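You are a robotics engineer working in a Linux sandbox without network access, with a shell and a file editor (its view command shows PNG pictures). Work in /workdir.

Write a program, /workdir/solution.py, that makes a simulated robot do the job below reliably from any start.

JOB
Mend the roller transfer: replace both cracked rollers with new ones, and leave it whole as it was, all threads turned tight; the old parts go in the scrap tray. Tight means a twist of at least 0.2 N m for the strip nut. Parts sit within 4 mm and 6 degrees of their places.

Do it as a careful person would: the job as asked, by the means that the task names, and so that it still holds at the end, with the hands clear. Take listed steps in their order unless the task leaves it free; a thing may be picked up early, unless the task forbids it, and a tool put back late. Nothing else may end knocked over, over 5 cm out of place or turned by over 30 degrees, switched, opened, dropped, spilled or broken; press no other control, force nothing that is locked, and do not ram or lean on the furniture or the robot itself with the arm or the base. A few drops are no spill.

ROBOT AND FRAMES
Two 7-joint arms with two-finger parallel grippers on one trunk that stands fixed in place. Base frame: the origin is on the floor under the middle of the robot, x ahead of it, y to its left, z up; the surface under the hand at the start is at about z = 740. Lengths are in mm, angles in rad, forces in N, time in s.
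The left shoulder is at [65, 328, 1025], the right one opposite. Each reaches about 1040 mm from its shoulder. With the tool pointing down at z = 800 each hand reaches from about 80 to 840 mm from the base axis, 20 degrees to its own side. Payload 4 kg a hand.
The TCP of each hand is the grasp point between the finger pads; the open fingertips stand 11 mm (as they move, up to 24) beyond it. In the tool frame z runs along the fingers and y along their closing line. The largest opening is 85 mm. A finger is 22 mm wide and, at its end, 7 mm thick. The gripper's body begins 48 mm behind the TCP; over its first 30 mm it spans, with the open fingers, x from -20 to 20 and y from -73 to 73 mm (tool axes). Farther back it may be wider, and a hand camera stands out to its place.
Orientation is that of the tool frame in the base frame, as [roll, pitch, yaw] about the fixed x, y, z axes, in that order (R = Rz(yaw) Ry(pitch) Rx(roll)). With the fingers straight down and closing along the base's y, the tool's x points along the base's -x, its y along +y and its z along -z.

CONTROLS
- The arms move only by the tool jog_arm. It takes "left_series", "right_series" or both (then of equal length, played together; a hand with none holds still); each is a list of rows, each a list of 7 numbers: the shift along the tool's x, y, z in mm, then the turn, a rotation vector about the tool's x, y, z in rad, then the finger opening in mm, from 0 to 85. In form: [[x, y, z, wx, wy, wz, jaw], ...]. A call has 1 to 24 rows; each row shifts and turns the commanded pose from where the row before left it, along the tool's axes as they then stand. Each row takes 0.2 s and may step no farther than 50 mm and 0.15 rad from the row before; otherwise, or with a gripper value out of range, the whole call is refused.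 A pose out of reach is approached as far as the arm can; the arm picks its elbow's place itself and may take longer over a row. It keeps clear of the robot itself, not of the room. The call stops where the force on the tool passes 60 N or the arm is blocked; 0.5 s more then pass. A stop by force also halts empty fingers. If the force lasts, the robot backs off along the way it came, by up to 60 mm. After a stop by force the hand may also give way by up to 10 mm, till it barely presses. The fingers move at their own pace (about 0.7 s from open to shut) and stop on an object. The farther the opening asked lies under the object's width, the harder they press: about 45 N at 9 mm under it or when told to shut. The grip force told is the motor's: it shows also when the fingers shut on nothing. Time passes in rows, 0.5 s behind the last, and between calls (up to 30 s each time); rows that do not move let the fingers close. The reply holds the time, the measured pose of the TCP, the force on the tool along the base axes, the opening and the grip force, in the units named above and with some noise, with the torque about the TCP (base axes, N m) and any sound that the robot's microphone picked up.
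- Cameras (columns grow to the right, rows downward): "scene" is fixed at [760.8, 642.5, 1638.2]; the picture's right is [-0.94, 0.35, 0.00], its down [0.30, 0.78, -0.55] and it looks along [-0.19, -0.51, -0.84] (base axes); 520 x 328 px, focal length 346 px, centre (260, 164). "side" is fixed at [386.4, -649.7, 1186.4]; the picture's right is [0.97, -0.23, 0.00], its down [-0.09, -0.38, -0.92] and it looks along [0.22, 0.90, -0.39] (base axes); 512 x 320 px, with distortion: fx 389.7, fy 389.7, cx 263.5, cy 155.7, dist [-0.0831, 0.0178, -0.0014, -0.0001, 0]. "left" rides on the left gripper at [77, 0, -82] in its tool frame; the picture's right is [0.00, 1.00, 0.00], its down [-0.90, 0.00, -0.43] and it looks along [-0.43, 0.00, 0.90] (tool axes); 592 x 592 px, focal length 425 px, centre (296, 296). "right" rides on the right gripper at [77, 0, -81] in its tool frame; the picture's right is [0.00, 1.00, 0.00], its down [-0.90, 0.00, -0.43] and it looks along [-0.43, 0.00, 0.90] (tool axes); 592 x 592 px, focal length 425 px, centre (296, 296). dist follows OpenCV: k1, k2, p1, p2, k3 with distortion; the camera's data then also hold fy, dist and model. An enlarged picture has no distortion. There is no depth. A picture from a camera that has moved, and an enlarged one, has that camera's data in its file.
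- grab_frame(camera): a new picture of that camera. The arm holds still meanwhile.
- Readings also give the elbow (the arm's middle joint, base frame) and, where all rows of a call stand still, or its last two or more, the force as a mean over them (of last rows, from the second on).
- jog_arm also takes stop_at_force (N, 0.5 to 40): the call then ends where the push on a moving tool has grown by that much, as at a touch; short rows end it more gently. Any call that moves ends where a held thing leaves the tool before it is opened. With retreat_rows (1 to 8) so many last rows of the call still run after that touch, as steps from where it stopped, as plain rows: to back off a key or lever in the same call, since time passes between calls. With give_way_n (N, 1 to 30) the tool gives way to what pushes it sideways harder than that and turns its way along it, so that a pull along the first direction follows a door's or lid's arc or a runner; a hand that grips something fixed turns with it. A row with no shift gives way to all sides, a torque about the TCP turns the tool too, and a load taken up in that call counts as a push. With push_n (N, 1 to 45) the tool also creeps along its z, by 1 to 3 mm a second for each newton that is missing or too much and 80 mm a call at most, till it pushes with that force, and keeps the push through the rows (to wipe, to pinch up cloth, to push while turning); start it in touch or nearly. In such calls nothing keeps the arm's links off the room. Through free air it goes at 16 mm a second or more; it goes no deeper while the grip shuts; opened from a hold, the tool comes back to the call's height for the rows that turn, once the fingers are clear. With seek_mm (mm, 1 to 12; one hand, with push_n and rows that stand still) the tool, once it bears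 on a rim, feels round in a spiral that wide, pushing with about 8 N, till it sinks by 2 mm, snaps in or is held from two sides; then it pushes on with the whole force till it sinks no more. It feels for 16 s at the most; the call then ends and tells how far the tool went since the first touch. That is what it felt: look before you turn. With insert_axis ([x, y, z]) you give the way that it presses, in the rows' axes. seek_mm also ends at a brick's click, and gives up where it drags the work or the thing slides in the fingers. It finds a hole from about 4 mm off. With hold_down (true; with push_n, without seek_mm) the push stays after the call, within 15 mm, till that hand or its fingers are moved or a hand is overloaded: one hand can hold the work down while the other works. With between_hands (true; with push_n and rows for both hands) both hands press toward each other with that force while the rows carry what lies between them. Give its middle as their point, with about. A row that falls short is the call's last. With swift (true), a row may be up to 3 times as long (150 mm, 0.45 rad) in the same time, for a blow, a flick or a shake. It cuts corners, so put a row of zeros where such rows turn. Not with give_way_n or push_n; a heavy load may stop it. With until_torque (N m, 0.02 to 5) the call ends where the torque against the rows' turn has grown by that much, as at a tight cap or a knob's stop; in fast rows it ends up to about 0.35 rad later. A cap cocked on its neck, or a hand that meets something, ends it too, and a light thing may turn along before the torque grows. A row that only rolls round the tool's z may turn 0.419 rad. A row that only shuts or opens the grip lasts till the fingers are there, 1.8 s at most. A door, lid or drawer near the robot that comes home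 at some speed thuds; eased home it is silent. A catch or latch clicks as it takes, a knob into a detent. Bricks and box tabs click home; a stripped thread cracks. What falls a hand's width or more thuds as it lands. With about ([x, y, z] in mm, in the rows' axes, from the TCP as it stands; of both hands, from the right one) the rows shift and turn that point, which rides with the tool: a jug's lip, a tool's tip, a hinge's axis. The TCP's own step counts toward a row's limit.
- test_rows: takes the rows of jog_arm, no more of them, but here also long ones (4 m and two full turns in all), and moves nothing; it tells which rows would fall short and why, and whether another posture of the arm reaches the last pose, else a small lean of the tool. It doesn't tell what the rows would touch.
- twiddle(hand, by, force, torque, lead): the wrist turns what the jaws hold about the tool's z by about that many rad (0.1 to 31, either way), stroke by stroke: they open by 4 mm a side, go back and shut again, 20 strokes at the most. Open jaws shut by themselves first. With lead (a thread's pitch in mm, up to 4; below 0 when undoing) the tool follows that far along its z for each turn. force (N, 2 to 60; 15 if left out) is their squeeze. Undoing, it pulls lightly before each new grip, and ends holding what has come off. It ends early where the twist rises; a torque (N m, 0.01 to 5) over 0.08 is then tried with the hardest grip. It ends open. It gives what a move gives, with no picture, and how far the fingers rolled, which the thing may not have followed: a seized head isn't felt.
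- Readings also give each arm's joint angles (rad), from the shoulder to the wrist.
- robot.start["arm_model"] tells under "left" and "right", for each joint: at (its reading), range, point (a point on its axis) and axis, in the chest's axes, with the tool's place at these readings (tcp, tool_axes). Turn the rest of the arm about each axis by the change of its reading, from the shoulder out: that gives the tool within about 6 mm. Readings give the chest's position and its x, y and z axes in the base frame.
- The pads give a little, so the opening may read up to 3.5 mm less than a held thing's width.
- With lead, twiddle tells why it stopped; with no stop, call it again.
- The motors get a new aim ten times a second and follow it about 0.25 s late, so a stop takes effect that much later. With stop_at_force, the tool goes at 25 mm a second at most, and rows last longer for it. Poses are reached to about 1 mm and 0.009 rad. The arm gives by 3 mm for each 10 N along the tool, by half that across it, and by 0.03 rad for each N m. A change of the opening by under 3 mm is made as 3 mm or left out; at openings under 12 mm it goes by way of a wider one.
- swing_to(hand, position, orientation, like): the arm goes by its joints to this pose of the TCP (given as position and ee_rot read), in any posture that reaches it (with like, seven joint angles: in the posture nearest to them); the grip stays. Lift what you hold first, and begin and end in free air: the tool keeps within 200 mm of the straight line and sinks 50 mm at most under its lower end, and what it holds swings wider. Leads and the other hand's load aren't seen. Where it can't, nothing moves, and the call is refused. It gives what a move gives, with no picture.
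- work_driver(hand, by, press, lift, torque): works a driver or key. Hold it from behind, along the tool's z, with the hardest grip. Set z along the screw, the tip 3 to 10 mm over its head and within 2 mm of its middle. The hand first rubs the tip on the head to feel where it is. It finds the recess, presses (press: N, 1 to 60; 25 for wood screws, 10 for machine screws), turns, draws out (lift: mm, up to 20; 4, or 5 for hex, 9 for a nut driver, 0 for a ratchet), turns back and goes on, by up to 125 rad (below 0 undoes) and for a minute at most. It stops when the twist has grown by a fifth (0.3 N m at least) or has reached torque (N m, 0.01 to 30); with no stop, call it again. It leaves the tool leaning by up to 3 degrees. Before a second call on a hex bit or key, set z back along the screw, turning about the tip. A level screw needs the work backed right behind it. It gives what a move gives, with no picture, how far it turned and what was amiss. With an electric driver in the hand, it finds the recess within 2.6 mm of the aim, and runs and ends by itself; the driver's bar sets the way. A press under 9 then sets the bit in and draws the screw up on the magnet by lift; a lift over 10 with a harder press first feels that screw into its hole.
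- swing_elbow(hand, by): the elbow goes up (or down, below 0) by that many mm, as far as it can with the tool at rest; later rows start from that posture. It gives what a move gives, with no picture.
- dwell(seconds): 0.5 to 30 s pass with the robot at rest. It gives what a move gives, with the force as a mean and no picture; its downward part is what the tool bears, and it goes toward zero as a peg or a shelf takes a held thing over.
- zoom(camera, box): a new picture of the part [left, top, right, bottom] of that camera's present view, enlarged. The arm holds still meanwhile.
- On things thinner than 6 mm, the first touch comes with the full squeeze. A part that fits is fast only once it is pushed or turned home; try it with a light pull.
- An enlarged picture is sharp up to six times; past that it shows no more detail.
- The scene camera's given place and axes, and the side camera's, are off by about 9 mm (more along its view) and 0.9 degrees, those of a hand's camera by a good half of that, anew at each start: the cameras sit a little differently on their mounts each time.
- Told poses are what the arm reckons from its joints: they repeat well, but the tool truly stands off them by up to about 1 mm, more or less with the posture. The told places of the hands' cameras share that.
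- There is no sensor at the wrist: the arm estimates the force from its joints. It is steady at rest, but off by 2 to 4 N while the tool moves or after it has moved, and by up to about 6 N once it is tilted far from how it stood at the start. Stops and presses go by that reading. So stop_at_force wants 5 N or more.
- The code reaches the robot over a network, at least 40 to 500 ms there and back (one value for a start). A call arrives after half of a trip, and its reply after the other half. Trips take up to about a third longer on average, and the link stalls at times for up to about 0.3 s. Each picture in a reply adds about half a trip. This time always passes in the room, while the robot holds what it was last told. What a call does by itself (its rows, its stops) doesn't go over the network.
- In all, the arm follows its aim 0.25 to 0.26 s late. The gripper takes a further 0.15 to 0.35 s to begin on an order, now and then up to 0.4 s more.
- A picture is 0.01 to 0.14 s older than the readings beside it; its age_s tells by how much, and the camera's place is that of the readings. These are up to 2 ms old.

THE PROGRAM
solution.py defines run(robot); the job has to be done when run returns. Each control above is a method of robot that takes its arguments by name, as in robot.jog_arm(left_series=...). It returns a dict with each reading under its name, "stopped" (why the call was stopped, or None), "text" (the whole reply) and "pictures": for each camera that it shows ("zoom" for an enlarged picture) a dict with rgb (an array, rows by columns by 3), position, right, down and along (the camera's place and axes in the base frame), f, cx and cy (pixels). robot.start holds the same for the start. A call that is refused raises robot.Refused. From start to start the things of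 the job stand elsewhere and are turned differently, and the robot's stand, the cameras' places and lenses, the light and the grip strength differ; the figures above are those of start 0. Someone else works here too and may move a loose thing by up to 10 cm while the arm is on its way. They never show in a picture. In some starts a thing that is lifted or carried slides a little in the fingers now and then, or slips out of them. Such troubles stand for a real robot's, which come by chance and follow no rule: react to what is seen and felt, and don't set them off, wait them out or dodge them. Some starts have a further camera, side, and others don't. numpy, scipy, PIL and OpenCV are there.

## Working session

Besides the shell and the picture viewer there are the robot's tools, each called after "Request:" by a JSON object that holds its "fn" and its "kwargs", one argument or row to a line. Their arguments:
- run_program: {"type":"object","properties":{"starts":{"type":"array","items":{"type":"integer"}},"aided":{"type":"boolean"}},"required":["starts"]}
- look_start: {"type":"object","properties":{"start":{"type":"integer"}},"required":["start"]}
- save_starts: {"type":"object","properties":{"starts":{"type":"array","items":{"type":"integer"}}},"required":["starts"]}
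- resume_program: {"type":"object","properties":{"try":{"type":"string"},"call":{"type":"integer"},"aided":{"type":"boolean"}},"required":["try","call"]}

Start 0 reads:
time: 0.0
left_position: [419.3, 347.0, 1073.5]
left_ee_rot: [3.14, 0.002, 3.142]
left_ft_force: [0.0, 0.0, 0.0]
left_moment: [0.0, 0.0, 0.0]
left_width: 85.2
left_finger_force: 0.0
left_joint angles: [2.049, -0.698, 1.312, 1.669, 0.675, 1.662, 2.402]
left_elbow: [192.2, 561.1, 1351.1]
right_position: [448.1, -103.8, 1056.1]
right_ee_rot: [-3.142, 0.0, -3.141]
right_ft_force: [0.0, 0.0, 0.0]
right_moment: [0.0, 0.0, 0.0]
right_width: 85.2
right_finger_force: 0.2
right_joint angles: [0.25, 0.37, -0.408, 1.4, 0.147, 1.4, 2.484]
right_elbow: [207.0, -299.0, 1418.0]
chest position: [-0.2, -0.0, 1024.8]
chest axes: [[1.0, 0.0, 0.0], [0.0, 1.0, 0.0], [0.0, 0.0, 1.0]]
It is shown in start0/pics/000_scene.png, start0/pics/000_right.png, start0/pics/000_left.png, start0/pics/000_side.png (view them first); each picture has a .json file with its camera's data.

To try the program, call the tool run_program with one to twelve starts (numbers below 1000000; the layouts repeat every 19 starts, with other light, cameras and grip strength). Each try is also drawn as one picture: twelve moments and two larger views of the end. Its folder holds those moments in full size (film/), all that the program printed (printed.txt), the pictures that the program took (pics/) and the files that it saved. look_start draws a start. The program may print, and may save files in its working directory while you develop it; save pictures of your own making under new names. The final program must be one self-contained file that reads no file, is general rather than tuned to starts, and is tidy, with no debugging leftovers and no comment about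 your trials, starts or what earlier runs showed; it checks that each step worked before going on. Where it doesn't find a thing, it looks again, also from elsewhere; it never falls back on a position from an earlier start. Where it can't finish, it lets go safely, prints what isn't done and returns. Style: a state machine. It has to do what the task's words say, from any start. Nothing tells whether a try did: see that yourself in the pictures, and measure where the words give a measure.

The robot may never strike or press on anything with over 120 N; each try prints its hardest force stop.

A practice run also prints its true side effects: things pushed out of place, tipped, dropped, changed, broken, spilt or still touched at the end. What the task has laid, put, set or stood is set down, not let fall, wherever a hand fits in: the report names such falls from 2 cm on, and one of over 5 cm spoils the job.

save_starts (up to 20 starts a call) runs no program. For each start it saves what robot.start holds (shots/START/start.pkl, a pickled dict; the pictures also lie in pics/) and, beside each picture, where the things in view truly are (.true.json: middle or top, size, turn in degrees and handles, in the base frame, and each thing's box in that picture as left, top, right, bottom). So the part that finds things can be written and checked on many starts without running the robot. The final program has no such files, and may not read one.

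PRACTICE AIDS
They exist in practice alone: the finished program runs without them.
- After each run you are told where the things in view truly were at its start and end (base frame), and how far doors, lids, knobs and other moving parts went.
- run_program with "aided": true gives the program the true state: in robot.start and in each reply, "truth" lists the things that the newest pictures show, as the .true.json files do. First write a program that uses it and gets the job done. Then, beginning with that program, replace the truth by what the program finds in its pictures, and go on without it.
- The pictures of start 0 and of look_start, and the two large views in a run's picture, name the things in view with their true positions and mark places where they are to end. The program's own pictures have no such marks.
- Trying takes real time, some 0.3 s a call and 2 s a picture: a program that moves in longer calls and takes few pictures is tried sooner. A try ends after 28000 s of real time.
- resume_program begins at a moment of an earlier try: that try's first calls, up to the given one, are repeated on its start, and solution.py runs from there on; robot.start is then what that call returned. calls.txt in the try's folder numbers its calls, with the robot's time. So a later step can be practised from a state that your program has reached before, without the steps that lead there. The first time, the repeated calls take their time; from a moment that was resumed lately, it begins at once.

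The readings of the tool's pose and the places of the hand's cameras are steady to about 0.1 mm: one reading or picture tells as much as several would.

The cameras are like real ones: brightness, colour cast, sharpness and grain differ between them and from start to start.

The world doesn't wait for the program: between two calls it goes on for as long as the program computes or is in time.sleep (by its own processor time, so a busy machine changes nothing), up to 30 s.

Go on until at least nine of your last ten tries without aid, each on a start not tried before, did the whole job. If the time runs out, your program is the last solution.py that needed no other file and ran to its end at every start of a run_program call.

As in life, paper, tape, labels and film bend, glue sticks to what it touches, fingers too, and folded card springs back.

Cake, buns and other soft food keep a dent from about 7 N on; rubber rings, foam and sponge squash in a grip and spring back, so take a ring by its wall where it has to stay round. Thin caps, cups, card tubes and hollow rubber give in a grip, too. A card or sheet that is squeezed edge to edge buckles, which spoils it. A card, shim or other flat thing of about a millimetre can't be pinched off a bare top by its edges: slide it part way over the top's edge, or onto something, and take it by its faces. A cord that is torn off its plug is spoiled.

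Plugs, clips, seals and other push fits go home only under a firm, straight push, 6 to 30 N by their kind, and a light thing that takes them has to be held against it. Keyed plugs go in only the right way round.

```bash
cd /workdir; ls -laR . | head -50; cat start0/pics/*.json
```

```text
.:
total 16
drwxr-xr-x  4 agent agent 4096 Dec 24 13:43 .
drwxr-xr-x 22 root  root  4096 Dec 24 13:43 ..
drwxr-xr-x  2 agent agent 4096 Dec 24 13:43 pics
drwxr-xr-x  3 agent agent 4096 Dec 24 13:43 start0

./pics:
total 8
drwxr-xr-x 2 agent agent 4096 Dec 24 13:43 .
drwxr-xr-x 4 agent agent 4096 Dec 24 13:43 ..

./start0:
total 12
drwxr-xr-x 3 agent agent 4096 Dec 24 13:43 .
drwxr-xr-x 4 agent agent 4096 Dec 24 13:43 ..
drwxr-xr-x 2 agent agent 4096 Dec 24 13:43 pics

./start0/pics:
total 1476
drwxr-xr-x 2 agent agent   4096 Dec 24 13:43 .
drwxr-xr-x 3 agent agent   4096 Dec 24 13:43 ..
-rw-r--r-- 1 agent agent    191 Jan  1  1970 000_left.json
-rw-r--r-- 1 agent agent 517757 Jan  1  1970 000_left.png
-rw-r--r-- 1 agent agent    196 Jan  1  1970 000_right.json
-rw-r--r-- 1 agent agent 430814 Jan  1  1970 000_right.png
-rw-r--r-- 1 agent agent    195 Jan  1  1970 000_scene.json
-rw-r--r-- 1 agent agent 270205 Jan  1  1970 000_scene.png
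-rw-r--r-- 1 agent agent    274 Jan  1  1970 000_side.json
-rw-r--r-- 1 agent agent 261530 Jan  1  1970 000_side.png
{"position": [343.1, 347.4, 1155.4], "right": [0.0006, 1.0, 0.0006], "down": [0.902, -0.0008, 0.4317], "along": [0.4317, 0.0002, -0.902], "f": 424.8, "cx": 296.0, "cy": 296.0, "age_s": 0.036}{"position": [371.3, -104.2, 1137.8], "right": [0.0004, 1.0, -0.0004], "down": [0.9023, -0.0002, 0.4312], "along": [0.4312, -0.0005, -0.9023], "f": 424.8, "cx": 296.0, "cy": 296.0, "age_s": 0.042}{"position": [760.8, 642.5, 1638.2], "right": [-0.9352, 0.3542, 0.0], "down": [0.2962, 0.782, -0.5483], "along": [-0.1942, -0.5128, -0.8363], "f": 345.9, "cx": 260.0, "cy": 164.0, "age_s": 0.115}{"position": [386.4, -649.7, 1186.4], "right": [0.9723, -0.2338, 0.0], "down": [-0.0908, -0.3775, -0.9215], "along": [0.2155, 0.896, -0.3883], "f": 389.7, "cx": 263.5, "cy": 155.7, "fy": 389.7, "dist": [-0.0831, 0.0178, -0.0014, -0.0001, 0], "model": "radial", "age_s": 0.1}
```

View /workdir/start0/pics/000_scene.png

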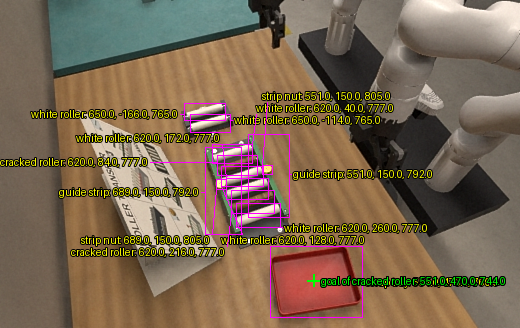

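View /workdir/start0/pics/000_right.png

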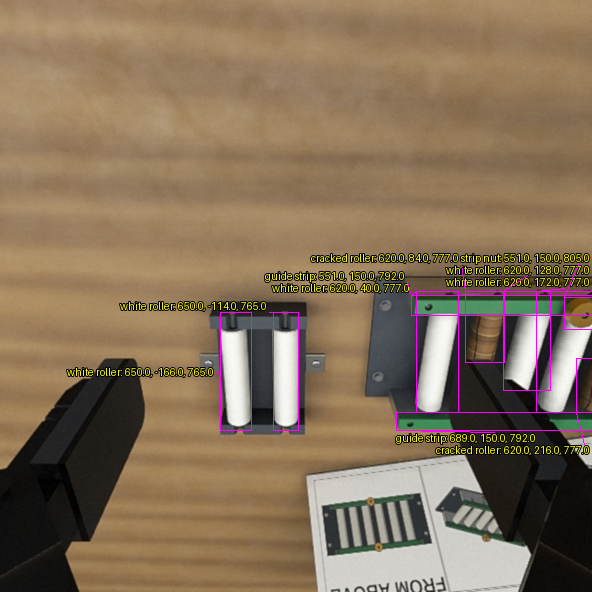

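View /workdir/start0/pics/000_left.png

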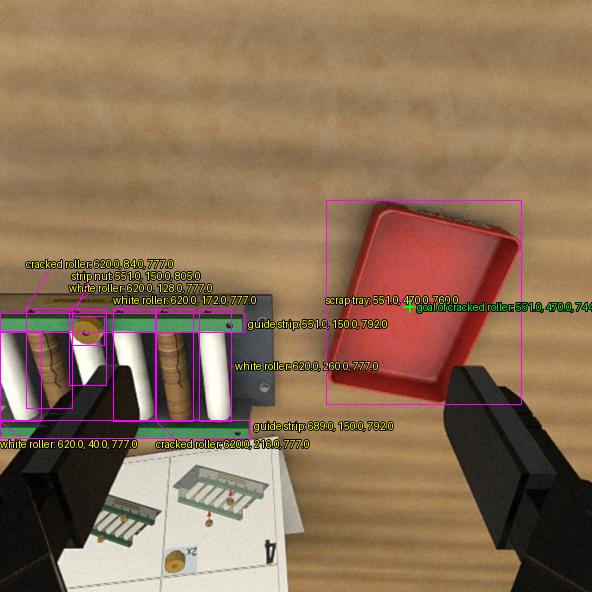

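View /workdir/start0/pics/000_side.png

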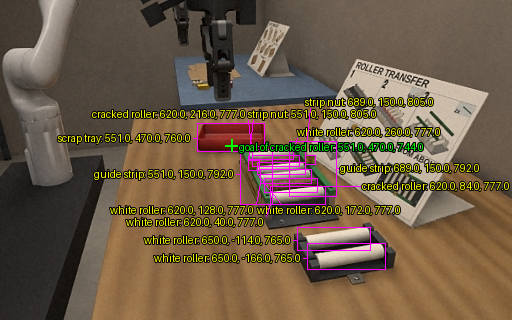

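Request:
{"fn": "save_starts", "kwargs": {
  "starts": [0,1,2,3,4,5,6,7,8,9,10,11,12,13,14,15,16,17,18]
}}

```text
shots/0: start.pkl, pics/000_scene.true.json, pics/000_right.true.json, pics/000_left.true.json, pics/000_side.true.json
shots/1: start.pkl, pics/000_scene.true.json, pics/000_right.true.json, pics/000_left.true.json, pics/000_side.true.json
shots/2: start.pkl, pics/000_scene.true.json, pics/000_right.true.json, pics/000_left.true.json, pics/000_side.true.json
shots/3: start.pkl, pics/000_scene.true.json, pics/000_right.true.json, pics/000_left.true.json, pics/000_side.true.json
shots/4: start.pkl, pics/000_scene.true.json, pics/000_right.true.json, pics/000_left.true.json, pics/000_side.true.json
shots/5: start.pkl, pics/000_scene.true.json, pics/000_right.true.json, pics/000_left.true.json, pics/000_side.true.json
shots/6: start.pkl, pics/000_scene.true.json, pics/000_right.true.json, pics/000_left.true.json, pics/000_side.true.json
shots/7: start.pkl, pics/000_scene.true.json, pics/000_right.true.json, pics/000_left.true.json, pics/000_side.true.json
shots/8: start.pkl, pics/000_scene.true.json, pics/000_right.true.json, pics/000_left.true.json, pics/000_side.true.json
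shots/9: start.pkl, pics/000_scene.true.json, pics/000_right.true.json, pics/000_left.true.json, pics/000_side.true.json
shots/10: start.pkl, pics/000_scene.true.json, pics/000_right.true.json, pics/000_left.true.json, pics/000_side.true.json
shots/11: start.pkl, pics/000_scene.true.json, pics/000_right.true.json, pics/000_left.true.json, pics/000_side.true.json
shots/12: start.pkl, pics/000_scene.true.json, pics/000_right.true.json, pics/000_left.true.json, pics/000_side.true.json
shots/13: start.pkl, pics/000_scene.true.json, pics/000_right.true.json, pics/000_left.true.json, pics/000_side.true.json
shots/14: start.pkl, pics/000_scene.true.json, pics/000_right.true.json, pics/000_left.true.json, pics/000_side.true.json
shots/15: start.pkl, pics/000_scene.true.json, pics/000_right.true.json, pics/000_left.true.json, pics/000_side.true.json
shots/16: start.pkl, pics/000_scene.true.json, pics/000_right.true.json, pics/000_left.true.json, pics/000_side.true.json
shots/17: start.pkl, pics/000_scene.true.json, pics/000_right.true.json, pics/000_left.true.json, pics/000_side.true.json
shots/18: start.pkl, pics/000_scene.true.json, pics/000_right.true.json, pics/000_left.true.json, pics/000_side.true.json
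```

```bash
cd /workdir; ls -R shots | head -40; nproc; free -g; python3 -c "import cv2, scipy, numpy; print(cv2.__version__, scipy.__version__, numpy.__version__)"; python3 --version
```

```text
shots:
0
1
10
11
12
13
14
15
16
17
18
2
3
4
5
6
7
8
9

shots/0:
pics
start.pkl

shots/0/pics:
000_left.json
000_left.png
000_left.true.json
000_right.json
000_right.png
000_right.true.json
000_scene.json
000_scene.png
000_scene.true.json
000_side.json
000_side.png
000_side.true.json

shots/1:
2
               total        used        free      shared  buff/cache   available
Mem:               3           0           3           0           0           3
Swap:              0           0           0
4.12.0 1.16.1 2.3.5
Python 3.13.15
```

```bash
cd /workdir; cat shots/0/pics/000_scene.true.json; echo; python3 -c "
import pickle
s=pickle.load(open('shots/0/start.pkl','rb'))
for k,v in s.items():
    if k=='pictures':
        for c,p in v.items(): print(c,{a:(b if a!='rgb' else b.shape) for a,b in p.items()})
    else: print(k,repr(v))
"
```

```text
{"time_s": 0.0, "things": [{"name": "white roller", "centre": [620.0, 260.0, 777.0], "size": [26.0, 150.0, 26.0], "yaw": -90.0, "tilt": 0, "foot_top_z": [764.0, 790.0], "box": [236, 203, 280, 227]}, {"name": "white roller", "centre": [650.0, -114.0, 765.0], "size": [26.0, 150.0, 26.0], "yaw": -90.0, "tilt": 11, "foot_top_z": [750.0, 780.0], "box": [190, 114, 230, 132]}, {"name": "white roller", "centre": [620.0, 172.0, 777.0], "size": [26.0, 150.0, 26.0], "yaw": -90.0, "tilt": 0, "foot_top_z": [764.0, 790.0], "box": [226, 178, 268, 199]}, {"name": "white roller", "centre": [620.0, 128.0, 777.0], "size": [26.0, 150.0, 26.0], "yaw": -90.0, "tilt": 0, "foot_top_z": [764.0, 790.0], "box": [221, 166, 263, 186]}, {"name": "white roller", "centre":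 [650.0, -166.0, 765.0], "size": [26.0, 150.0, 26.0], "yaw": -90.0, "tilt": 11, "foot_top_z": [750.0, 780.0], "box": [184, 103, 225, 120]}, {"name": "white roller", "centre": [620.0, 40.0, 777.0], "size": [26.0, 150.0, 26.0], "yaw": -90.0, "tilt": 0, "foot_top_z": [764.0, 790.0], "box": [212, 144, 252, 163]}, {"name": "guide strip", "centre": [551.0, 150.0, 792.0], "size": [290.0, 14.0, 12.0], "yaw": -90.0, "tilt": 0, "foot_top_z": [786.0, 798.0], "box": [248, 134, 289, 217]}, {"name": "guide strip", "centre": [689.0, 150.0, 792.0], "size": [290.0, 14.0, 12.0], "yaw": -90.0, "tilt": 0, "foot_top_z": [786.0, 798.0], "box": [205, 147, 241, 234]}, {"name": "strip nut", "centre": [551.0, 150.0, 805.0], "size": [26.0, 26.0, 15.0], "yaw": -90.0, "tilt": 0, "foot_top_z": [798.0, 813.0], "box": [262, 165, 272, 174]}, {"name": "strip nut", "centre": [689.0, 150.0, 805.0], "size": [26.0, 26.0, 15.0], "yaw": -90.0, "tilt": 0, "foot_top_z": [798.0, 813.0], "box": [216, 179, 226, 189]}, {"name": "cracked roller", "centre": [620.0, 216.0, 777.0], "size": [26.0, 150.0, 26.0], "yaw": -90.0, "tilt": 0, "foot_top_z": [764.0, 790.0], "box": [231, 190, 274, 213]}, {"name": "cracked roller", "centre": [620.0, 84.0, 777.0], "size": [26.0, 150.0, 26.0], "yaw": -90.0, "tilt": 0, "foot_top_z": [764.0, 790.0], "box": [217, 155, 257, 175]}, {"name": "scrap tray", "top": [551.0, 470.0, 744.0], "size": [134.0, 194.0], "yaw": -103.0}, {"name": "scrap tray", "centre": [551.0, 470.0, 760.0], "size": [140.0, 200.0, 40.0], "yaw": -103.0, "tilt": 0, "foot_top_z": [740.0, 780.0], "box": [270, 246, 362, 317]}]}
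stopped None
text 'time: 0.0\nleft_position: [419.3, 347.0, 1073.5]\nleft_ee_rot: [3.14, 0.002, 3.142]\nleft_ft_force: [0.0, 0.0, 0.0]\nleft_moment: [0.0, 0.0, 0.0]\nleft_width: 85.2\nleft_finger_force: 0.0\nleft_joint angles: [2.049, -0.698, 1.312, 1.669, 0.675, 1.662, 2.402]\nleft_elbow: [192.2, 561.1, 1351.1]\nright_position: [448.1, -103.8, 1056.1]\nright_ee_rot: [-3.142, 0.0, -3.141]\nright_ft_force: [0.0, 0.0, 0.0]\nright_moment: [0.0, 0.0, 0.0]\nright_width: 85.2\nright_finger_force: 0.2\nright_joint angles: [0.25, 0.37, -0.408, 1.4, 0.147, 1.4, 2.484]\nright_elbow: [207.0, -299.0, 1418.0]\nchest position: [-0.2, -0.0, 1024.8]\nchest axes: [[1.0, 0.0, 0.0], [0.0, 1.0, 0.0], [0.0, 0.0, 1.0]]'
time 0.0
left_position [419.3, 347.0, 1073.5]
left_ee_rot [3.14, 0.002, 3.142]
left_ft_force [0.0, 0.0, 0.0]
left_moment [0.0, 0.0, 0.0]
left_width 85.2
left_finger_force 0.0
left_joint angles [2.049, -0.698, 1.312, 1.669, 0.675, 1.662, 2.402]
left_elbow [192.2, 561.1, 1351.1]
right_position [448.1, -103.8, 1056.1]
right_ee_rot [-3.142, 0.0, -3.141]
right_ft_force [0.0, 0.0, 0.0]
right_moment [0.0, 0.0, 0.0]
right_width 85.2
right_finger_force 0.2
right_joint angles [0.25, 0.37, -0.408, 1.4, 0.147, 1.4, 2.484]
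right_elbow [207.0, -299.0, 1418.0]
chest position [-0.2, -0.0, 1024.8]
chest axes [[1.0, 0.0, 0.0], [0.0, 1.0, 0.0], [0.0, 0.0, 1.0]]
scene {'position': array([ 760.8,  642.5, 1638.2]), 'right': array([-0.9352,  0.3542,  0.    ]), 'down': array([ 0.2962,  0.782 , -0.5483]), 'along': array([-0.1942, -0.5128, -0.8363]), 'f': 345.9, 'cx': 260.0, 'cy': 164.0, 'age_s': 0.115, 'rgb': (328, 520, 3)}
right {'position': array([ 371.3, -104.2, 1137.8]), 'right': array([ 4.e-04,  1.e+00, -4.e-04]), 'down': array([ 9.023e-01, -2.000e-04,  4.312e-01]), 'along': array([ 4.312e-01, -5.000e-04, -9.023e-01]), 'f': 424.8, 'cx': 296.0, 'cy': 296.0, 'age_s': 0.042, 'rgb': (592, 592, 3)}
left {'position': array([ 343.1,  347.4, 1155.4]), 'right': array([6.e-04, 1.e+00, 6.e-04]), 'down': array([ 9.020e-01, -8.000e-04,  4.317e-01]), 'along': array([ 4.317e-01,  2.000e-04, -9.020e-01]), 'f': 424.8, 'cx': 296.0, 'cy': 296.0, 'age_s': 0.036, 'rgb': (592, 592, 3)}
side {'position': array([ 386.4, -649.7, 1186.4]), 'right': array([ 0.9723, -0.2338,  0.    ]), 'down': array([-0.0908, -0.3775, -0.9215]), 'along': array([ 0.2155,  0.896 , -0.3883]), 'f': 389.7, 'cx': 263.5, 'cy': 155.7, 'fy': 389.7, 'dist': array([-0.0831,  0.0178, -0.0014, -0.0001,  0.    ]), 'model': 'radial', 'age_s': 0.1, 'rgb': (320, 512, 3)}
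arm_model {'left': {'at': [2.04971, -0.69883, 1.31179, 1.66801, 0.67632, 1.66086, 2.40175], 'range': [[-3.05433, 3.05433], [-2.19911, 2.19911], [-3.05433, 3.05433], [0.03491, 2.53073], [-3.05433, 3.05433], [-2.04204, 2.04204], [-3.05433, 3.05433]], 'point': [[60.0, 330.0, -128.4], [64.8, 327.5, 0.0], [132.8, 444.7, 161.1], [191.6, 561.4, 326.1], [341.2, 417.9, 348.8], [418.9, 346.6, 358.3], [419.0, 346.7, 190.8]], 'axis': [[0.0, 0.0, -1.0], [0.8875, -0.4609, 0.0], [0.2965, 0.571, 0.7656], [0.5684, 0.5387, -0.6219], [0.7351, -0.672, 0.0898], [0.6746, 0.7382, 0.0019], [0.0012, 0.0015, -1.0]], 'slides': [False, False, False, False, False, False, False], 'tcp': [419.2, 346.9, 48.8], 'tool_axes': [[-1.0, 0.0005, -0.0012], [0.0005, 1.0, 0.0015], [0.0012, 0.0015, -1.0]]}, 'right': {'at': [0.24976, 0.37018, -0.40788, 1.40028, 0.14608, 1.4001, 2.4836], 'range': [[-3.05433, 3.05433], [-2.19911, 2.19911], [-3.05433, 3.05433], [0.03491, 2.53073], [-3.05433, 3.05433], [-2.04204, 2.04204], [-3.05433, 3.05433]], 'point': [[60.0, -330.0, -128.4], [61.3, -335.2, 0.0], [136.7, -322.6, 196.1], [206.7, -298.7, 393.2], [365.6, -168.0, 358.8], [448.1, -104.1, 340.9], [448.0, -103.9, 173.4]], 'axis': [[0.0, 0.0, 1.0], [-0.2471, 0.969, 0.0], [-0.3506, -0.0894, -0.9322], [-0.5852, 0.7981, 0.1436], [-0.78, -0.6024, 0.1692], [-0.6112, 0.7915, 0.0001], [-0.0004, -0.0004, 1.0]], 'slides': [False, False, False, False, False, False, False], 'tcp': [448.1, -103.8, 31.4], 'tool_axes': [[-1.0, 0.0005, -0.0004], [0.0005, 1.0, 0.0004], [0.0004, 0.0004, -1.0]]}}
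```

```bash
cd /workdir; mkdir -p v; python3 -c "
import cv2, numpy as np
ims=[cv2.imread(f'shots/{i}/pics/000_scene.png') for i in range(19)]
print([im.shape for im in ims])
ims=[cv2.resize(im,(520,328)) for im in ims]
for i,im in enumerate(ims): cv2.putText(im,str(i),(5,20),0,0.7,(0,255,255),2)
ims.append(np.zeros_like(ims[0]))
cv2.imwrite('v/scenes_a.png',np.vstack([np.hstack(ims[r*3:r*3+3]) for r in range(3)]))
cv2.imwrite('v/scenes_b.png',np.vstack([np.hstack((ims+[ims[-1]])[9+r*3:9+r*3+3]) for r in range(4)]))
"
```

```text
[(328, 520, 3), (328, 520, 3), (328, 520, 3), (328, 520, 3), (328, 520, 3), (328, 520, 3), (328, 520, 3), (328, 520, 3), (328, 520, 3), (328, 520, 3), (328, 520, 3), (328, 520, 3), (328, 520, 3), (328, 520, 3), (328, 520, 3), (328, 520, 3), (328, 520, 3), (328, 520, 3), (328, 520, 3)]
```

View /workdir/v/scenes_a.png

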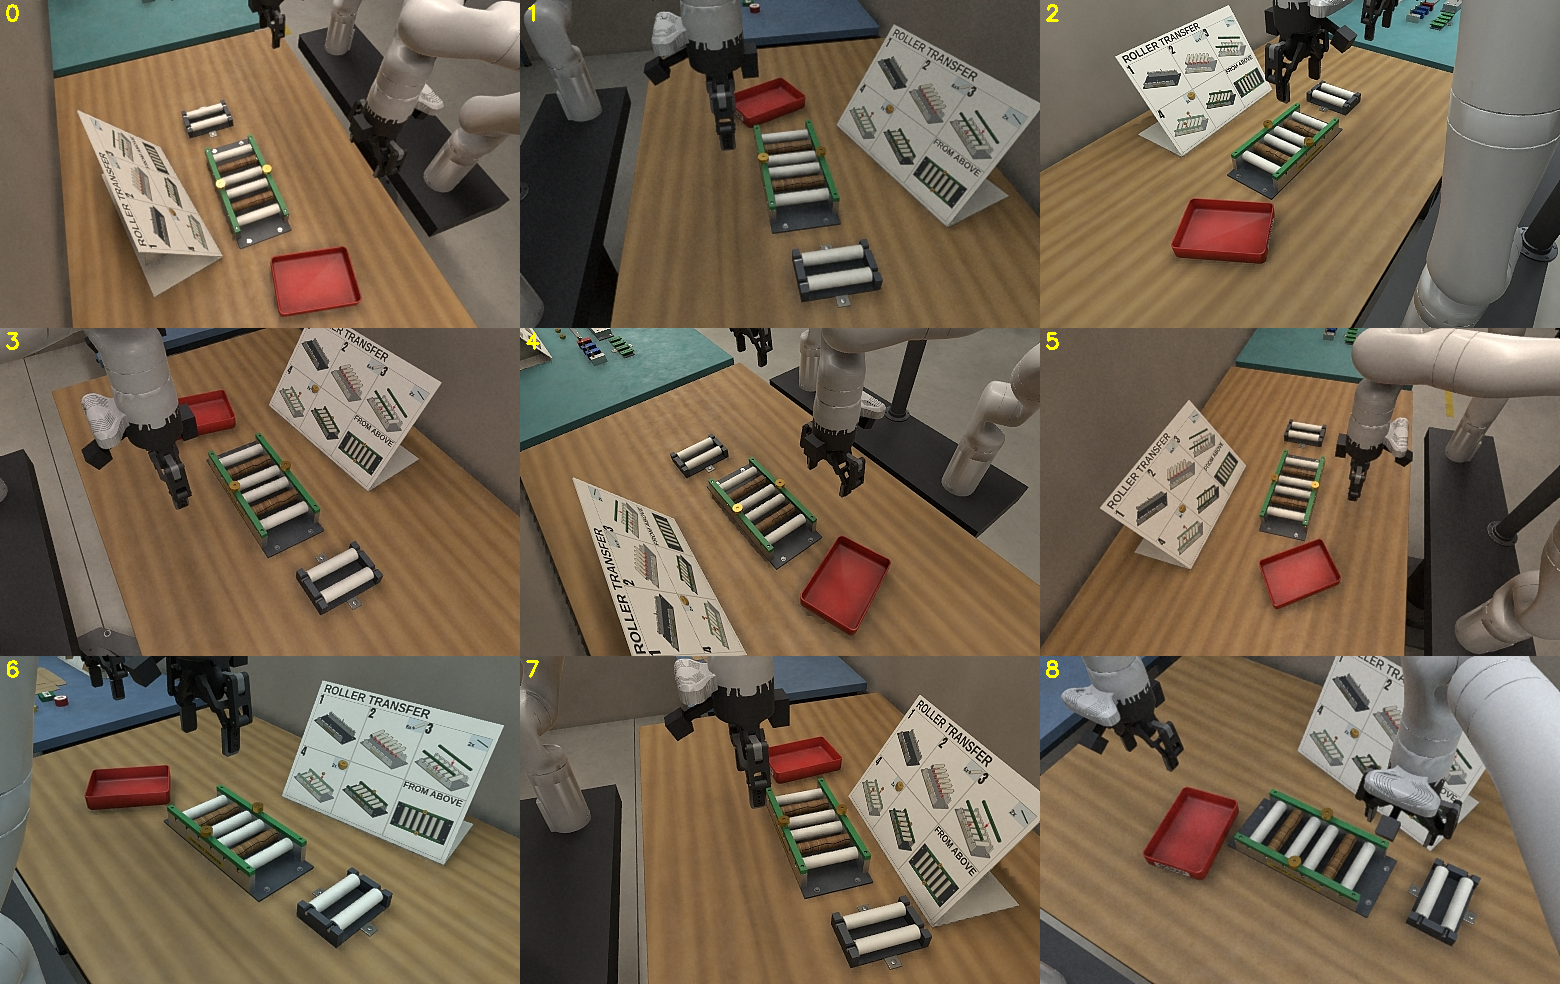

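View /workdir/v/scenes_b.png

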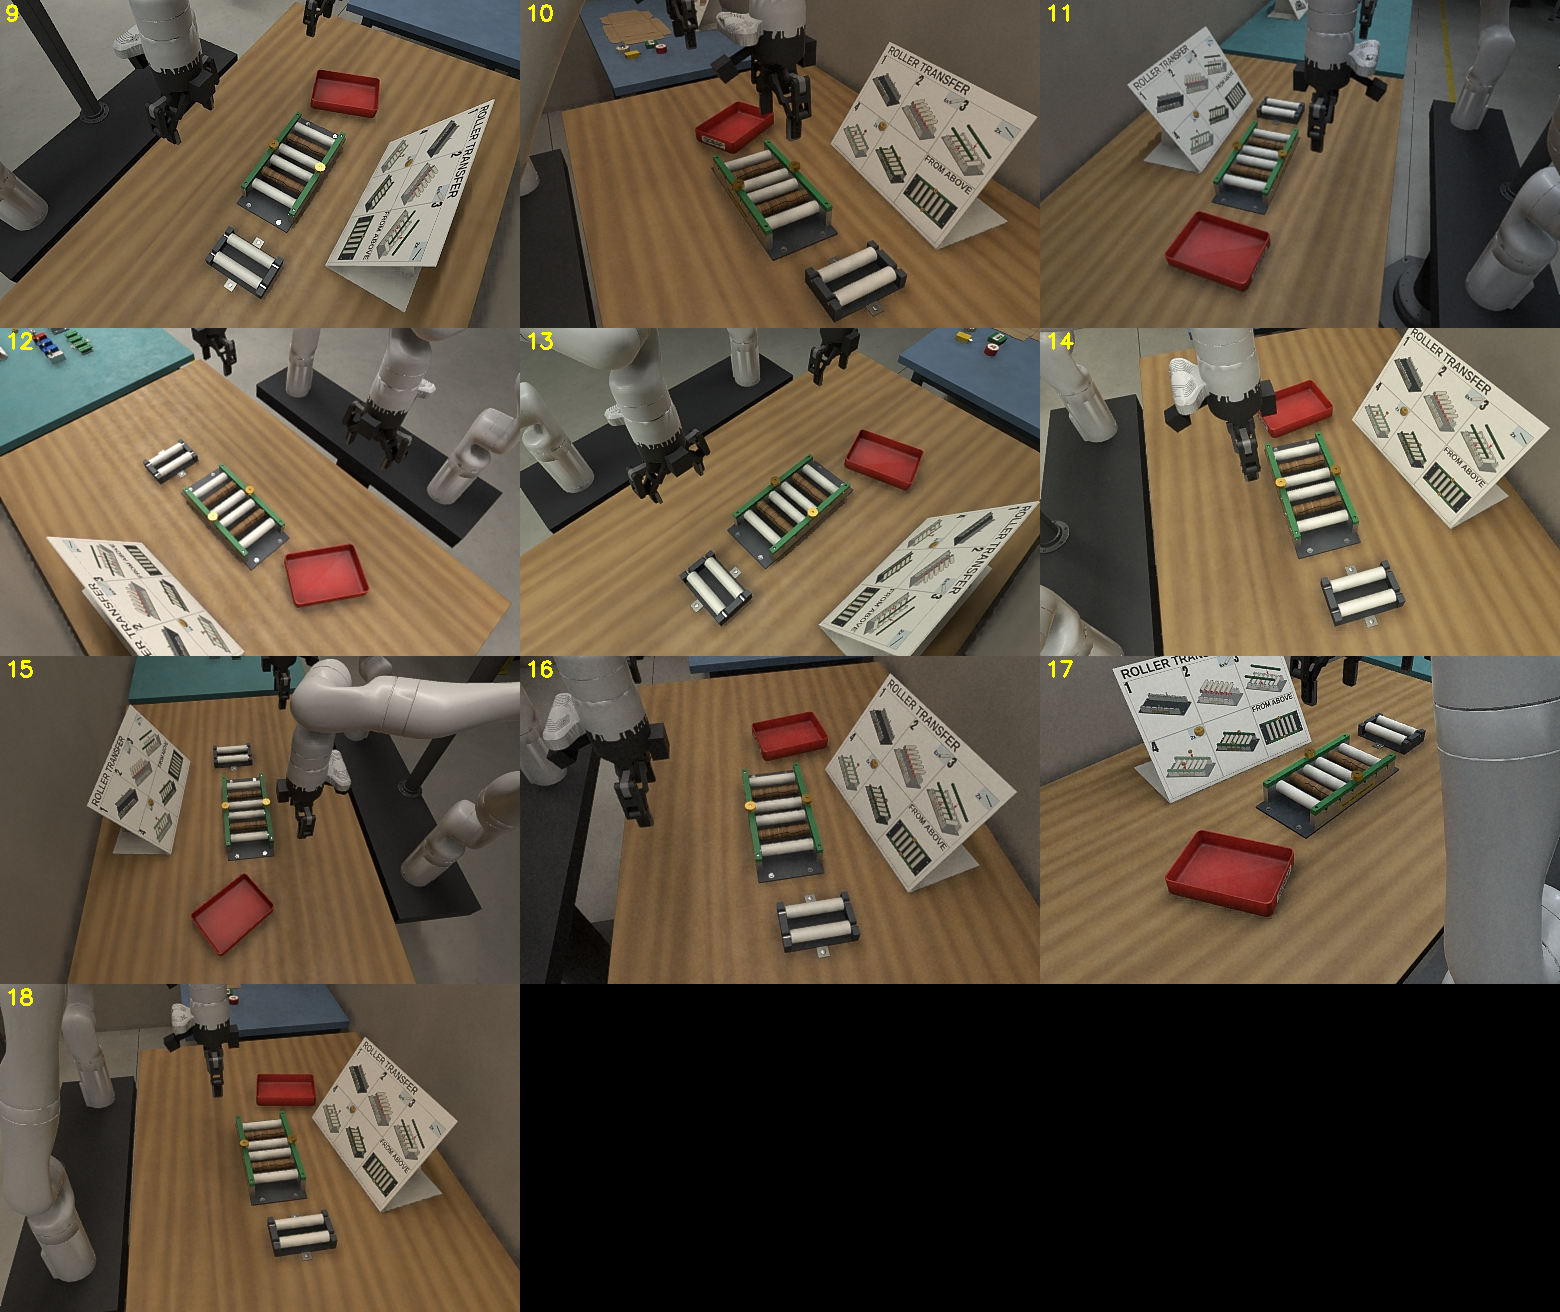

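```bash
cd /workdir; python3 -c "
import json,pickle
for i in range(19):
    s=pickle.load(open(f'shots/{i}/start.pkl','rb'))
    T={}
    for c in ['scene','side','left','right']:
        try:
            for t in json.load(open(f'shots/{i}/pics/000_{c}.true.json'))['things']:
                if 'centre' in t: T[(t['name'],tuple(t['centre']))]=t
        except Exception as e: print(e)
    print(i,'L',s['left_position'],'R',s['right_position'],'chest',s['chest position'])
    for n in ['guide strip','cracked roller','scrap tray']:
        print('   ',n,[(k[1],t['yaw'],t['size'][0 if n!='cracked roller' else 1]) for k,t in T.items() if k[0]==n])
    print('    spare',[(k[1],t['yaw'],t['tilt']) for k,t in T.items() if k[0]=='white roller' and t['tilt']>3], 'nwhite',sum(k[0]=='white roller' for k in T), set(k[0] for k in T)-{'guide strip','cracked roller','scrap tray','white roller','strip nut'})
"
```

```text
0 L [419.3, 347.0, 1073.5] R [448.1, -103.8, 1056.1] chest [-0.2, -0.0, 1024.8]
    guide strip [((551.0, 150.0, 792.0), -90.0, 290.0), ((689.0, 150.0, 792.0), -90.0, 290.0)]
    cracked roller [((620.0, 216.0, 777.0), -90.0, 150.0), ((620.0, 84.0, 777.0), -90.0, 150.0)]
    scrap tray [((551.0, 470.0, 760.0), -103.0, 140.0)]
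    spare [((650.0, -114.0, 765.0), -90.0, 11), ((650.0, -166.0, 765.0), -90.0, 11)] nwhite 6 set()
1 L [443.5, 121.0, 1046.5] R [477.5, -259.9, 1067.5] chest [0.1, 0.2, 1024.8]
    guide strip [((551.0, -50.0, 792.0), -90.0, 290.0), ((689.0, -50.0, 792.0), -90.0, 290.0)]
    cracked roller [((620.0, 16.0, 777.0), -90.0, 150.0), ((620.0, -116.0, 777.0), -90.0, 150.0)]
    scrap tray [((597.0, 259.0, 760.0), -67.0, 140.0)]
    spare [((650.0, -313.0, 765.0), -90.0, 11), ((650.0, -366.0, 765.0), -90.0, 11)] nwhite 6 set()
2 L [407.6, 212.5, 1088.1] R [433.6, -150.9, 1054.3] chest [-0.1, -0.0, 1024.9]
    guide strip [((501.0, 50.0, 792.0), -90.0, 290.0), ((639.0, 50.0, 792.0), -90.0, 290.0)]
    cracked roller [((570.0, 116.0, 777.0), -90.0, 150.0), ((570.0, -16.0, 777.0), -90.0, 150.0)]
    scrap tray [((511.0, 361.0, 760.0), -60.0, 140.0)]
    spare [((600.0, -213.0, 765.0), -90.0, 11), ((600.0, -266.0, 765.0), -90.0, 11)] nwhite 6 set()
3 L [506.3, 196.6, 1028.6] R [438.0, -140.1, 1062.4] chest [-0.0, -0.0, 1024.8]
    guide strip [((601.0, 0.0, 792.0), -90.0, 290.0), ((739.0, 0.0, 792.0), -90.0, 290.0)]
    cracked roller [((670.0, 66.0, 777.0), -90.0, 150.0), ((670.0, -66.0, 777.0), -90.0, 150.0)]
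    scrap tray [((640.0, 337.0, 760.0), -101.0, 140.0)]
    spare [((700.0, -264.0, 765.0), -90.0, 11), ((700.0, -316.0, 765.0), -90.0, 11)] nwhite 6 set()
4 L [527.1, 245.3, 1021.3] R [439.0, -136.8, 1083.6] chest [0.0, 0.0, 1024.7]
    guide strip [((501.0, 50.0, 792.0), -90.0, 290.0), ((639.0, 50.0, 792.0), -90.0, 290.0)]
    cracked roller [((570.0, 116.0, 777.0), -90.0, 150.0), ((570.0, -16.0, 777.0), -90.0, 150.0)]
    scrap tray [((542.0, 356.0, 760.0), -71.0, 140.0)]
    spare [((600.0, -213.0, 765.0), -90.0, 11), ((600.0, -266.0, 765.0), -90.0, 11)] nwhite 6 {'leaflet'}
5 L [433.9, 152.8, 1052.8] R [418.6, -190.8, 1091.7] chest [-0.2, 0.1, 1024.6]
    guide strip [((551.0, 0.0, 792.0), -90.0, 290.0), ((689.0, 0.0, 792.0), -90.0, 290.0)]
    cracked roller [((620.0, 66.0, 777.0), -90.0, 150.0), ((620.0, -66.0, 777.0), -90.0, 150.0)]
    scrap tray [((535.0, 281.0, 760.0), -55.0, 140.0)]
    spare [((650.0, -264.0, 765.0), -90.0, 11), ((650.0, -316.0, 765.0), -90.0, 11)] nwhite 6 set()
6 L [432.8, 154.8, 1066.9] R [401.8, -223.4, 1111.1] chest [-0.1, 0.1, 1024.9]
    guide strip [((501.0, -50.0, 792.0), -90.0, 290.0), ((639.0, -50.0, 792.0), -90.0, 290.0)]
    cracked roller [((570.0, 16.0, 777.0), -90.0, 150.0), ((570.0, -116.0, 777.0), -90.0, 150.0)]
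    scrap tray [((498.0, 286.0, 760.0), -122.0, 140.0)]
    spare [((600.0, -313.0, 765.0), -90.0, 11), ((600.0, -366.0, 765.0), -90.0, 11)] nwhite 6 set()
7 L [513.4, 407.3, 1012.6] R [447.8, -104.2, 1077.8] chest [0.1, 0.1, 1024.8]
    guide strip [((551.0, 100.0, 792.0), -90.0, 290.0), ((689.0, 100.0, 792.0), -90.0, 290.0)]
    cracked roller [((620.0, 166.0, 777.0), -90.0, 150.0), ((620.0, 34.0, 777.0), -90.0, 150.0)]
    scrap tray [((689.0, 402.0, 760.0), -85.0, 140.0)]
    spare [((650.0, -164.0, 765.0), -90.0, 11), ((650.0, -216.0, 765.0), -90.0, 11)] nwhite 6 set()
8 L [452.4, 302.0, 1034.7] R [529.1, -123.9, 1030.3] chest [-0.1, -0.0, 1024.7]
    guide strip [((501.0, 50.0, 792.0), -90.0, 290.0), ((639.0, 50.0, 792.0), -90.0, 290.0)]
    cracked roller [((570.0, 116.0, 777.0), -90.0, 150.0), ((570.0, -16.0, 777.0), -90.0, 150.0)]
    scrap tray [((478.0, 300.0, 760.0), -79.0, 140.0)]
    spare [((600.0, -214.0, 765.0), -90.0, 11), ((600.0, -266.0, 765.0), -90.0, 11)] nwhite 6 {'leaflet'}
9 L [471.6, 413.2, 1009.3] R [455.4, -62.5, 1091.9] chest [-0.1, -0.1, 1024.7]
    guide strip [((501.0, 150.0, 792.0), -90.0, 290.0), ((639.0, 150.0, 792.0), -90.0, 290.0)]
    cracked roller [((570.0, 216.0, 777.0), -90.0, 150.0), ((570.0, 84.0, 777.0), -90.0, 150.0)]
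    scrap tray [((570.0, 470.0, 760.0), -71.0, 140.0)]
    spare [((600.0, -113.0, 765.0), -90.0, 11), ((600.0, -166.0, 765.0), -90.0, 11)] nwhite 6 set()
10 L [491.9, 231.7, 1060.6] R [519.4, -159.6, 1041.0] chest [-0.1, 0.0, 1024.8]
    guide strip [((501.0, 0.0, 792.0), -90.0, 290.0), ((639.0, 0.0, 792.0), -90.0, 290.0)]
    cracked roller [((570.0, 66.0, 777.0), -90.0, 150.0), ((570.0, -66.0, 777.0), -90.0, 150.0)]
    scrap tray [((621.0, 309.0, 760.0), -61.0, 140.0)]
    spare [((600.0, -264.0, 765.0), -90.0, 11), ((600.0, -316.0, 765.0), -90.0, 11)] nwhite 6 {'leaflet'}
11 L [454.1, 297.6, 1060.0] R [438.6, -139.0, 1095.5] chest [-0.0, 0.1, 1024.7]
    guide strip [((601.0, 100.0, 792.0), -90.0, 290.0), ((739.0, 100.0, 792.0), -90.0, 290.0)]
    cracked roller [((670.0, 166.0, 777.0), -90.0, 150.0), ((670.0, 34.0, 777.0), -90.0, 150.0)]
    scrap tray [((652.0, 409.0, 760.0), -94.0, 140.0)]
    spare [((700.0, -164.0, 765.0), -90.0, 11), ((700.0, -216.0, 765.0), -90.0, 11)] nwhite 6 set()
12 L [419.2, 188.8, 1096.1] R [464.8, -282.6, 1078.3] chest [0.2, -0.1, 1024.8]
    guide strip [((551.0, -50.0, 792.0), -90.0, 290.0), ((689.0, -50.0, 792.0), -90.0, 290.0)]
    cracked roller [((620.0, 16.0, 777.0), -90.0, 150.0), ((620.0, -116.0, 777.0), -90.0, 150.0)]
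    scrap tray [((557.0, 268.0, 760.0), -121.0, 140.0)]
    spare [((650.0, -313.0, 765.0), -90.0, 11), ((650.0, -366.0, 765.0), -90.0, 11)] nwhite 6 set()
13 L [468.9, 274.9, 1021.4] R [505.9, -199.8, 1045.8] chest [0.1, 0.1, 1024.9]
    guide strip [((501.0, 50.0, 792.0), -90.0, 290.0), ((639.0, 50.0, 792.0), -90.0, 290.0)]
    cracked roller [((570.0, 116.0, 777.0), -90.0, 150.0), ((570.0, -16.0, 777.0), -90.0, 150.0)]
    scrap tray [((641.0, 362.0, 760.0), -71.0, 140.0)]
    spare [((600.0, -214.0, 765.0), -90.0, 11), ((600.0, -266.0, 765.0), -90.0, 11)] nwhite 6 set()
14 L [436.7, 143.4, 1069.0] R [422.9, -181.8, 1090.4] chest [0.0, -0.2, 1024.9]
    guide strip [((501.0, -50.0, 792.0), -90.0, 290.0), ((639.0, -50.0, 792.0), -90.0, 290.0)]
    cracked roller [((570.0, 16.0, 777.0), -90.0, 150.0), ((570.0, -116.0, 777.0), -90.0, 150.0)]
    scrap tray [((609.0, 240.0, 760.0), -79.0, 140.0)]
    spare [((600.0, -313.0, 765.0), -90.0, 11), ((600.0, -366.0, 765.0), -90.0, 11)] nwhite 6 set()
15 L [462.5, 285.3, 1054.2] R [445.7, -112.6, 1097.7] chest [-0.1, 0.0, 1024.7]
    guide strip [((501.0, 50.0, 792.0), -90.0, 290.0), ((639.0, 50.0, 792.0), -90.0, 290.0)]
    cracked roller [((570.0, 116.0, 777.0), -90.0, 150.0), ((570.0, -16.0, 777.0), -90.0, 150.0)]
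    scrap tray [((639.0, 396.0, 760.0), -56.0, 140.0)]
    spare [((600.0, -213.0, 765.0), -90.0, 11), ((600.0, -266.0, 765.0), -90.0, 11)] nwhite 6 set()
16 L [405.8, 216.3, 1096.3] R [437.6, -141.5, 1077.9] chest [-0.0, 0.1, 1024.8]
    guide strip [((601.0, 50.0, 792.0), -90.0, 290.0), ((739.0, 50.0, 792.0), -90.0, 290.0)]
    cracked roller [((670.0, 116.0, 777.0), -90.0, 150.0), ((670.0, -16.0, 777.0), -90.0, 150.0)]
    scrap tray []
    spare [((700.0, -213.0, 765.0), -90.0, 11), ((700.0, -266.0, 765.0), -90.0, 11)] nwhite 6 set()
17 L [440.2, 132.0, 1084.9] R [494.3, -226.2, 1013.1] chest [-0.1, -0.0, 1024.8]
    guide strip [((501.0, -50.0, 792.0), -90.0, 290.0), ((639.0, -50.0, 792.0), -90.0, 290.0)]
    cracked roller [((570.0, 16.0, 777.0), -90.0, 150.0), ((570.0, -116.0, 777.0), -90.0, 150.0)]
    scrap tray [((521.0, 293.0, 760.0), -64.0, 140.0)]
    spare [((600.0, -313.0, 765.0), -90.0, 11), ((600.0, -366.0, 765.0), -90.0, 11)] nwhite 6 set()
18 L [433.0, 156.1, 1102.3] R [429.2, -166.6, 1106.9] chest [-0.2, 0.1, 1024.8]
    guide strip [((501.0, -50.0, 792.0), -90.0, 290.0), ((639.0, -50.0, 792.0), -90.0, 290.0)]
    cracked roller [((570.0, 16.0, 777.0), -90.0, 150.0), ((570.0, -116.0, 777.0), -90.0, 150.0)]
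    scrap tray [((686.0, 256.0, 760.0), -100.0, 140.0)]
    spare [((600.0, -314.0, 765.0), -90.0, 11), ((600.0, -366.0, 765.0), -90.0, 11)] nwhite 6 set()
```

```bash
cd /workdir; mkdir -p dev; cat > dev/lib0.py <<'EOF'
import numpy as np, cv2, pickle
from scipy.spatial.transform import Rotation as Rot
DOWN = np.diag([-1.0, 1.0, -1.0])
def Rz(a): return Rot.from_euler('z', a).as_matrix()
def Ry(a): return Rot.from_euler('y', a).as_matrix()
def Rx(a): return Rot.from_euler('x', a).as_matrix()
class B:
    def __init__(s, robot):
        s.r = robot; s.last = robot.start; s.jaw = {h: min(85., robot.start[h+'_width']) for h in ('left','right')}; s.n=0
    def pose(s, h):
        return np.array(s.last[h+'_position'], float), Rot.from_euler('xyz', s.last[h+'_ee_rot']).as_matrix()
    def rep(s, h, tag=''):
        L=s.last
        print(tag, 't',L['time'], h, L[h+'_position'], L[h+'_ee_rot'], 'F', L[h+'_ft_force'], 'M', L[h+'_moment'], 'w', L[h+'_width'], L[h+'_finger_force'], 'stopped', L['stopped'])
    def call(s, name, **k):
        s.last = getattr(s.r, name)(**k); return s.last
    def rows(s, h, p, R=None, jaw=None, step=45., astep=0.14):
        p0, R0 = s.pose(h)
        if R is None: R = R0
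        if jaw is None: jaw = s.jaw[h]
        s.jaw[h] = jaw
        p = np.array(p, float)
        w = Rot.from_matrix(R0.T @ R).as_rotvec()
        n = int(max(1, np.ceil(np.linalg.norm(p-p0)/step), np.ceil(np.linalg.norm(w)/astep)))
        rows = []; Rc = R0
        for i in range(n):
            rows.append([*map(float, Rc.T @ ((p-p0)/n)), *map(float, w/n), float(jaw)])
            Rc = Rc @ Rot.from_rotvec(w/n).as_matrix()
        return rows
    def go(s, h, p, R=None, jaw=None, step=45., astep=0.14, **k):
        rows = s.rows(h, p, R, jaw, step, astep)
        for i in range(0, len(rows), 24):
            s.call('jog_arm', **{h+'_series': rows[i:i+24]}, **k)
            if s.last['stopped']: break
        s.rep(h, 'go %s'%np.round(p,1))
        return s.last
    def grip(s, h, jaw):
        s.jaw[h]=jaw
        s.call('jog_arm', **{h+'_series': [[0,0,0,0,0,0,float(jaw)]]}); s.rep(h,'grip %s'%jaw); return s.last
    def pic(s, cam, name=None, box=None):
        if box is None:
            r = s.call('grab_frame', camera=cam); p = r['pictures'][cam]
        else:
            r = s.call('zoom', camera=cam, box=[int(b) for b in box]); p = r['pictures']['zoom']
        if name:
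            cv2.imwrite(name+'.png', p['rgb'][..., ::-1]); 
            q=dict(p); q['readings']={k:v for k,v in r.items() if k not in('pictures',)}
            pickle.dump(q, open(name+'.pkl','wb'))
        return p
def proj(p, X):
    d = np.asarray(X,float) - p['position']
    z = d @ p['along']
    return np.stack([p['cx'] + p['f']*(d@p['right'])/z, p['cy'] + p['f']*(d@p['down'])/z], -1)
EOF
cat dev/lib0.py > solution.py; cat >> solution.py <<'EOF'
def run(robot):
    b = B(robot)
    b.pic('side','a_side_sheet',[330,50,500,230])
    r=b.go('left',[500,150,1000],DOWN)
    print(r['text']); print(list(r.keys()), list(r['pictures']))
    b.pic('left','a_1')
    b.go('left',[520,150,1000],Ry(-0.6)@DOWN)
    b.pic('left','a_sheet')
    b.go('left',[560,150,900],DOWN)
    p=b.pic('left','a_2')
    for n,X in dict(nut=[551,150,805],end=[551,275,795],far=[689,150,805]).items():
        u=proj(p,X); u=np.clip(u,60,532)
        b.pic('left','a_z'+n,[u[0]-60,u[1]-60,u[0]+60,u[1]+60])
    b.go('left',[500,150,860],Ry(-0.6)@DOWN)
    b.pic('left','a_3')
    b.go('left',[450,300,1000],DOWN)
    b.go('right',[620,-140,880],DOWN)
    b.pic('right','a_rack')
EOF
```

```text
(no output)
```

Request:
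{"fn": "run_program", "kwargs": {
  "starts": [0],
  "aided": true
}}

```text
start 0: the program crashed; ended at 0 s after 1 calls; force stops 0; side effects: none; picture: runs/002_start0/film.png
truly, at the start (base frame, mm): white roller middle [620.0, 260.0, 777.0], turned -90.0 degrees; white roller middle [650.0, -114.0, 765.0], turned -90.0 degrees; white roller middle [620.0, 172.0, 777.0], turned -90.0 degrees; white roller middle [620.0, 128.0, 777.0], turned -90.0 degrees; white roller middle [650.0, -166.0, 765.0], turned -90.0 degrees; white roller middle [620.0, 40.0, 777.0], turned -90.0 degrees; guide strip middle [551.0, 150.0, 792.0], turned -90.0 degrees; guide strip middle [689.0, 150.0, 792.0], turned -90.0 degrees; strip nut middle [551.0, 150.0, 805.0], turned -90.0 degrees; strip nut middle [689.0, 150.0, 805.0], turned -90.0 degrees; cracked roller middle [620.0, 216.0, 777.0], turned -90.0 degrees; cracked roller middle [620.0, 84.0, 777.0], turned -90.0 degrees; scrap tray top [551.0, 470.0, 744.0], turned -103.0 degrees; scrap tray middle [551.0, 470.0, 760.0], turned -103.0 degrees
truly, at the end (base frame, mm): white roller middle [620.0, 260.0, 777.0], turned -90.0 degrees; white roller middle [650.0, -114.0, 765.0], turned -90.0 degrees; white roller middle [620.0, 172.0, 777.0], turned -90.0 degrees; white roller middle [620.0, 128.0, 777.0], turned -90.0 degrees; white roller middle [650.0, -166.0, 765.0], turned -90.0 degrees; white roller middle [620.0, 40.0, 777.0], turned -90.0 degrees; guide strip middle [551.0, 150.0, 792.0], turned -90.0 degrees; guide strip middle [689.0, 150.0, 792.0], turned -90.0 degrees; strip nut middle [551.0, 150.0, 805.0], turned -90.0 degrees; strip nut middle [689.0, 150.0, 805.0],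 turned -90.0 degrees; cracked roller middle [620.0, 216.0, 777.0], turned -90.0 degrees; cracked roller middle [620.0, 84.0, 777.0], turned -90.0 degrees; scrap tray top [551.0, 470.0, 744.0], turned -103.0 degrees; scrap tray middle [551.0, 470.0, 760.0], turned -103.0 degrees
Traceback (most recent call last):
  File "solution.py", line 57, in run
    r=b.go('left',[500,150,1000],DOWN)
  File "solution.py", line 31, in go
    rows = s.rows(h, p, R, jaw, step, astep)
  File "solution.py", line 18, in rows
    p0, R0 = s.pose(h)
             ~~~~~~^^^
  File "solution.py", line 11, in pose
    return np.array(s.last[h+'_position'], float), Rot.from_euler('xyz', s.last[h+'_ee_rot']).as_matrix()
                    ~~~~~~^^^^^^^^^^^^^^^
KeyError: 'left_position'
```

```bash
cd /workdir; python3 - <<'EOF'
import re
for f in ['dev/lib0.py','solution.py']:
    s=open(f).read()
    s=s.replace("s.last = getattr(s.r, name)(**k); return s.last","r = getattr(s.r, name)(**k); s.last = {**s.last, **r}; return r")
    open(f,'w').write(s)
EOF
```

```text
(no output)
```

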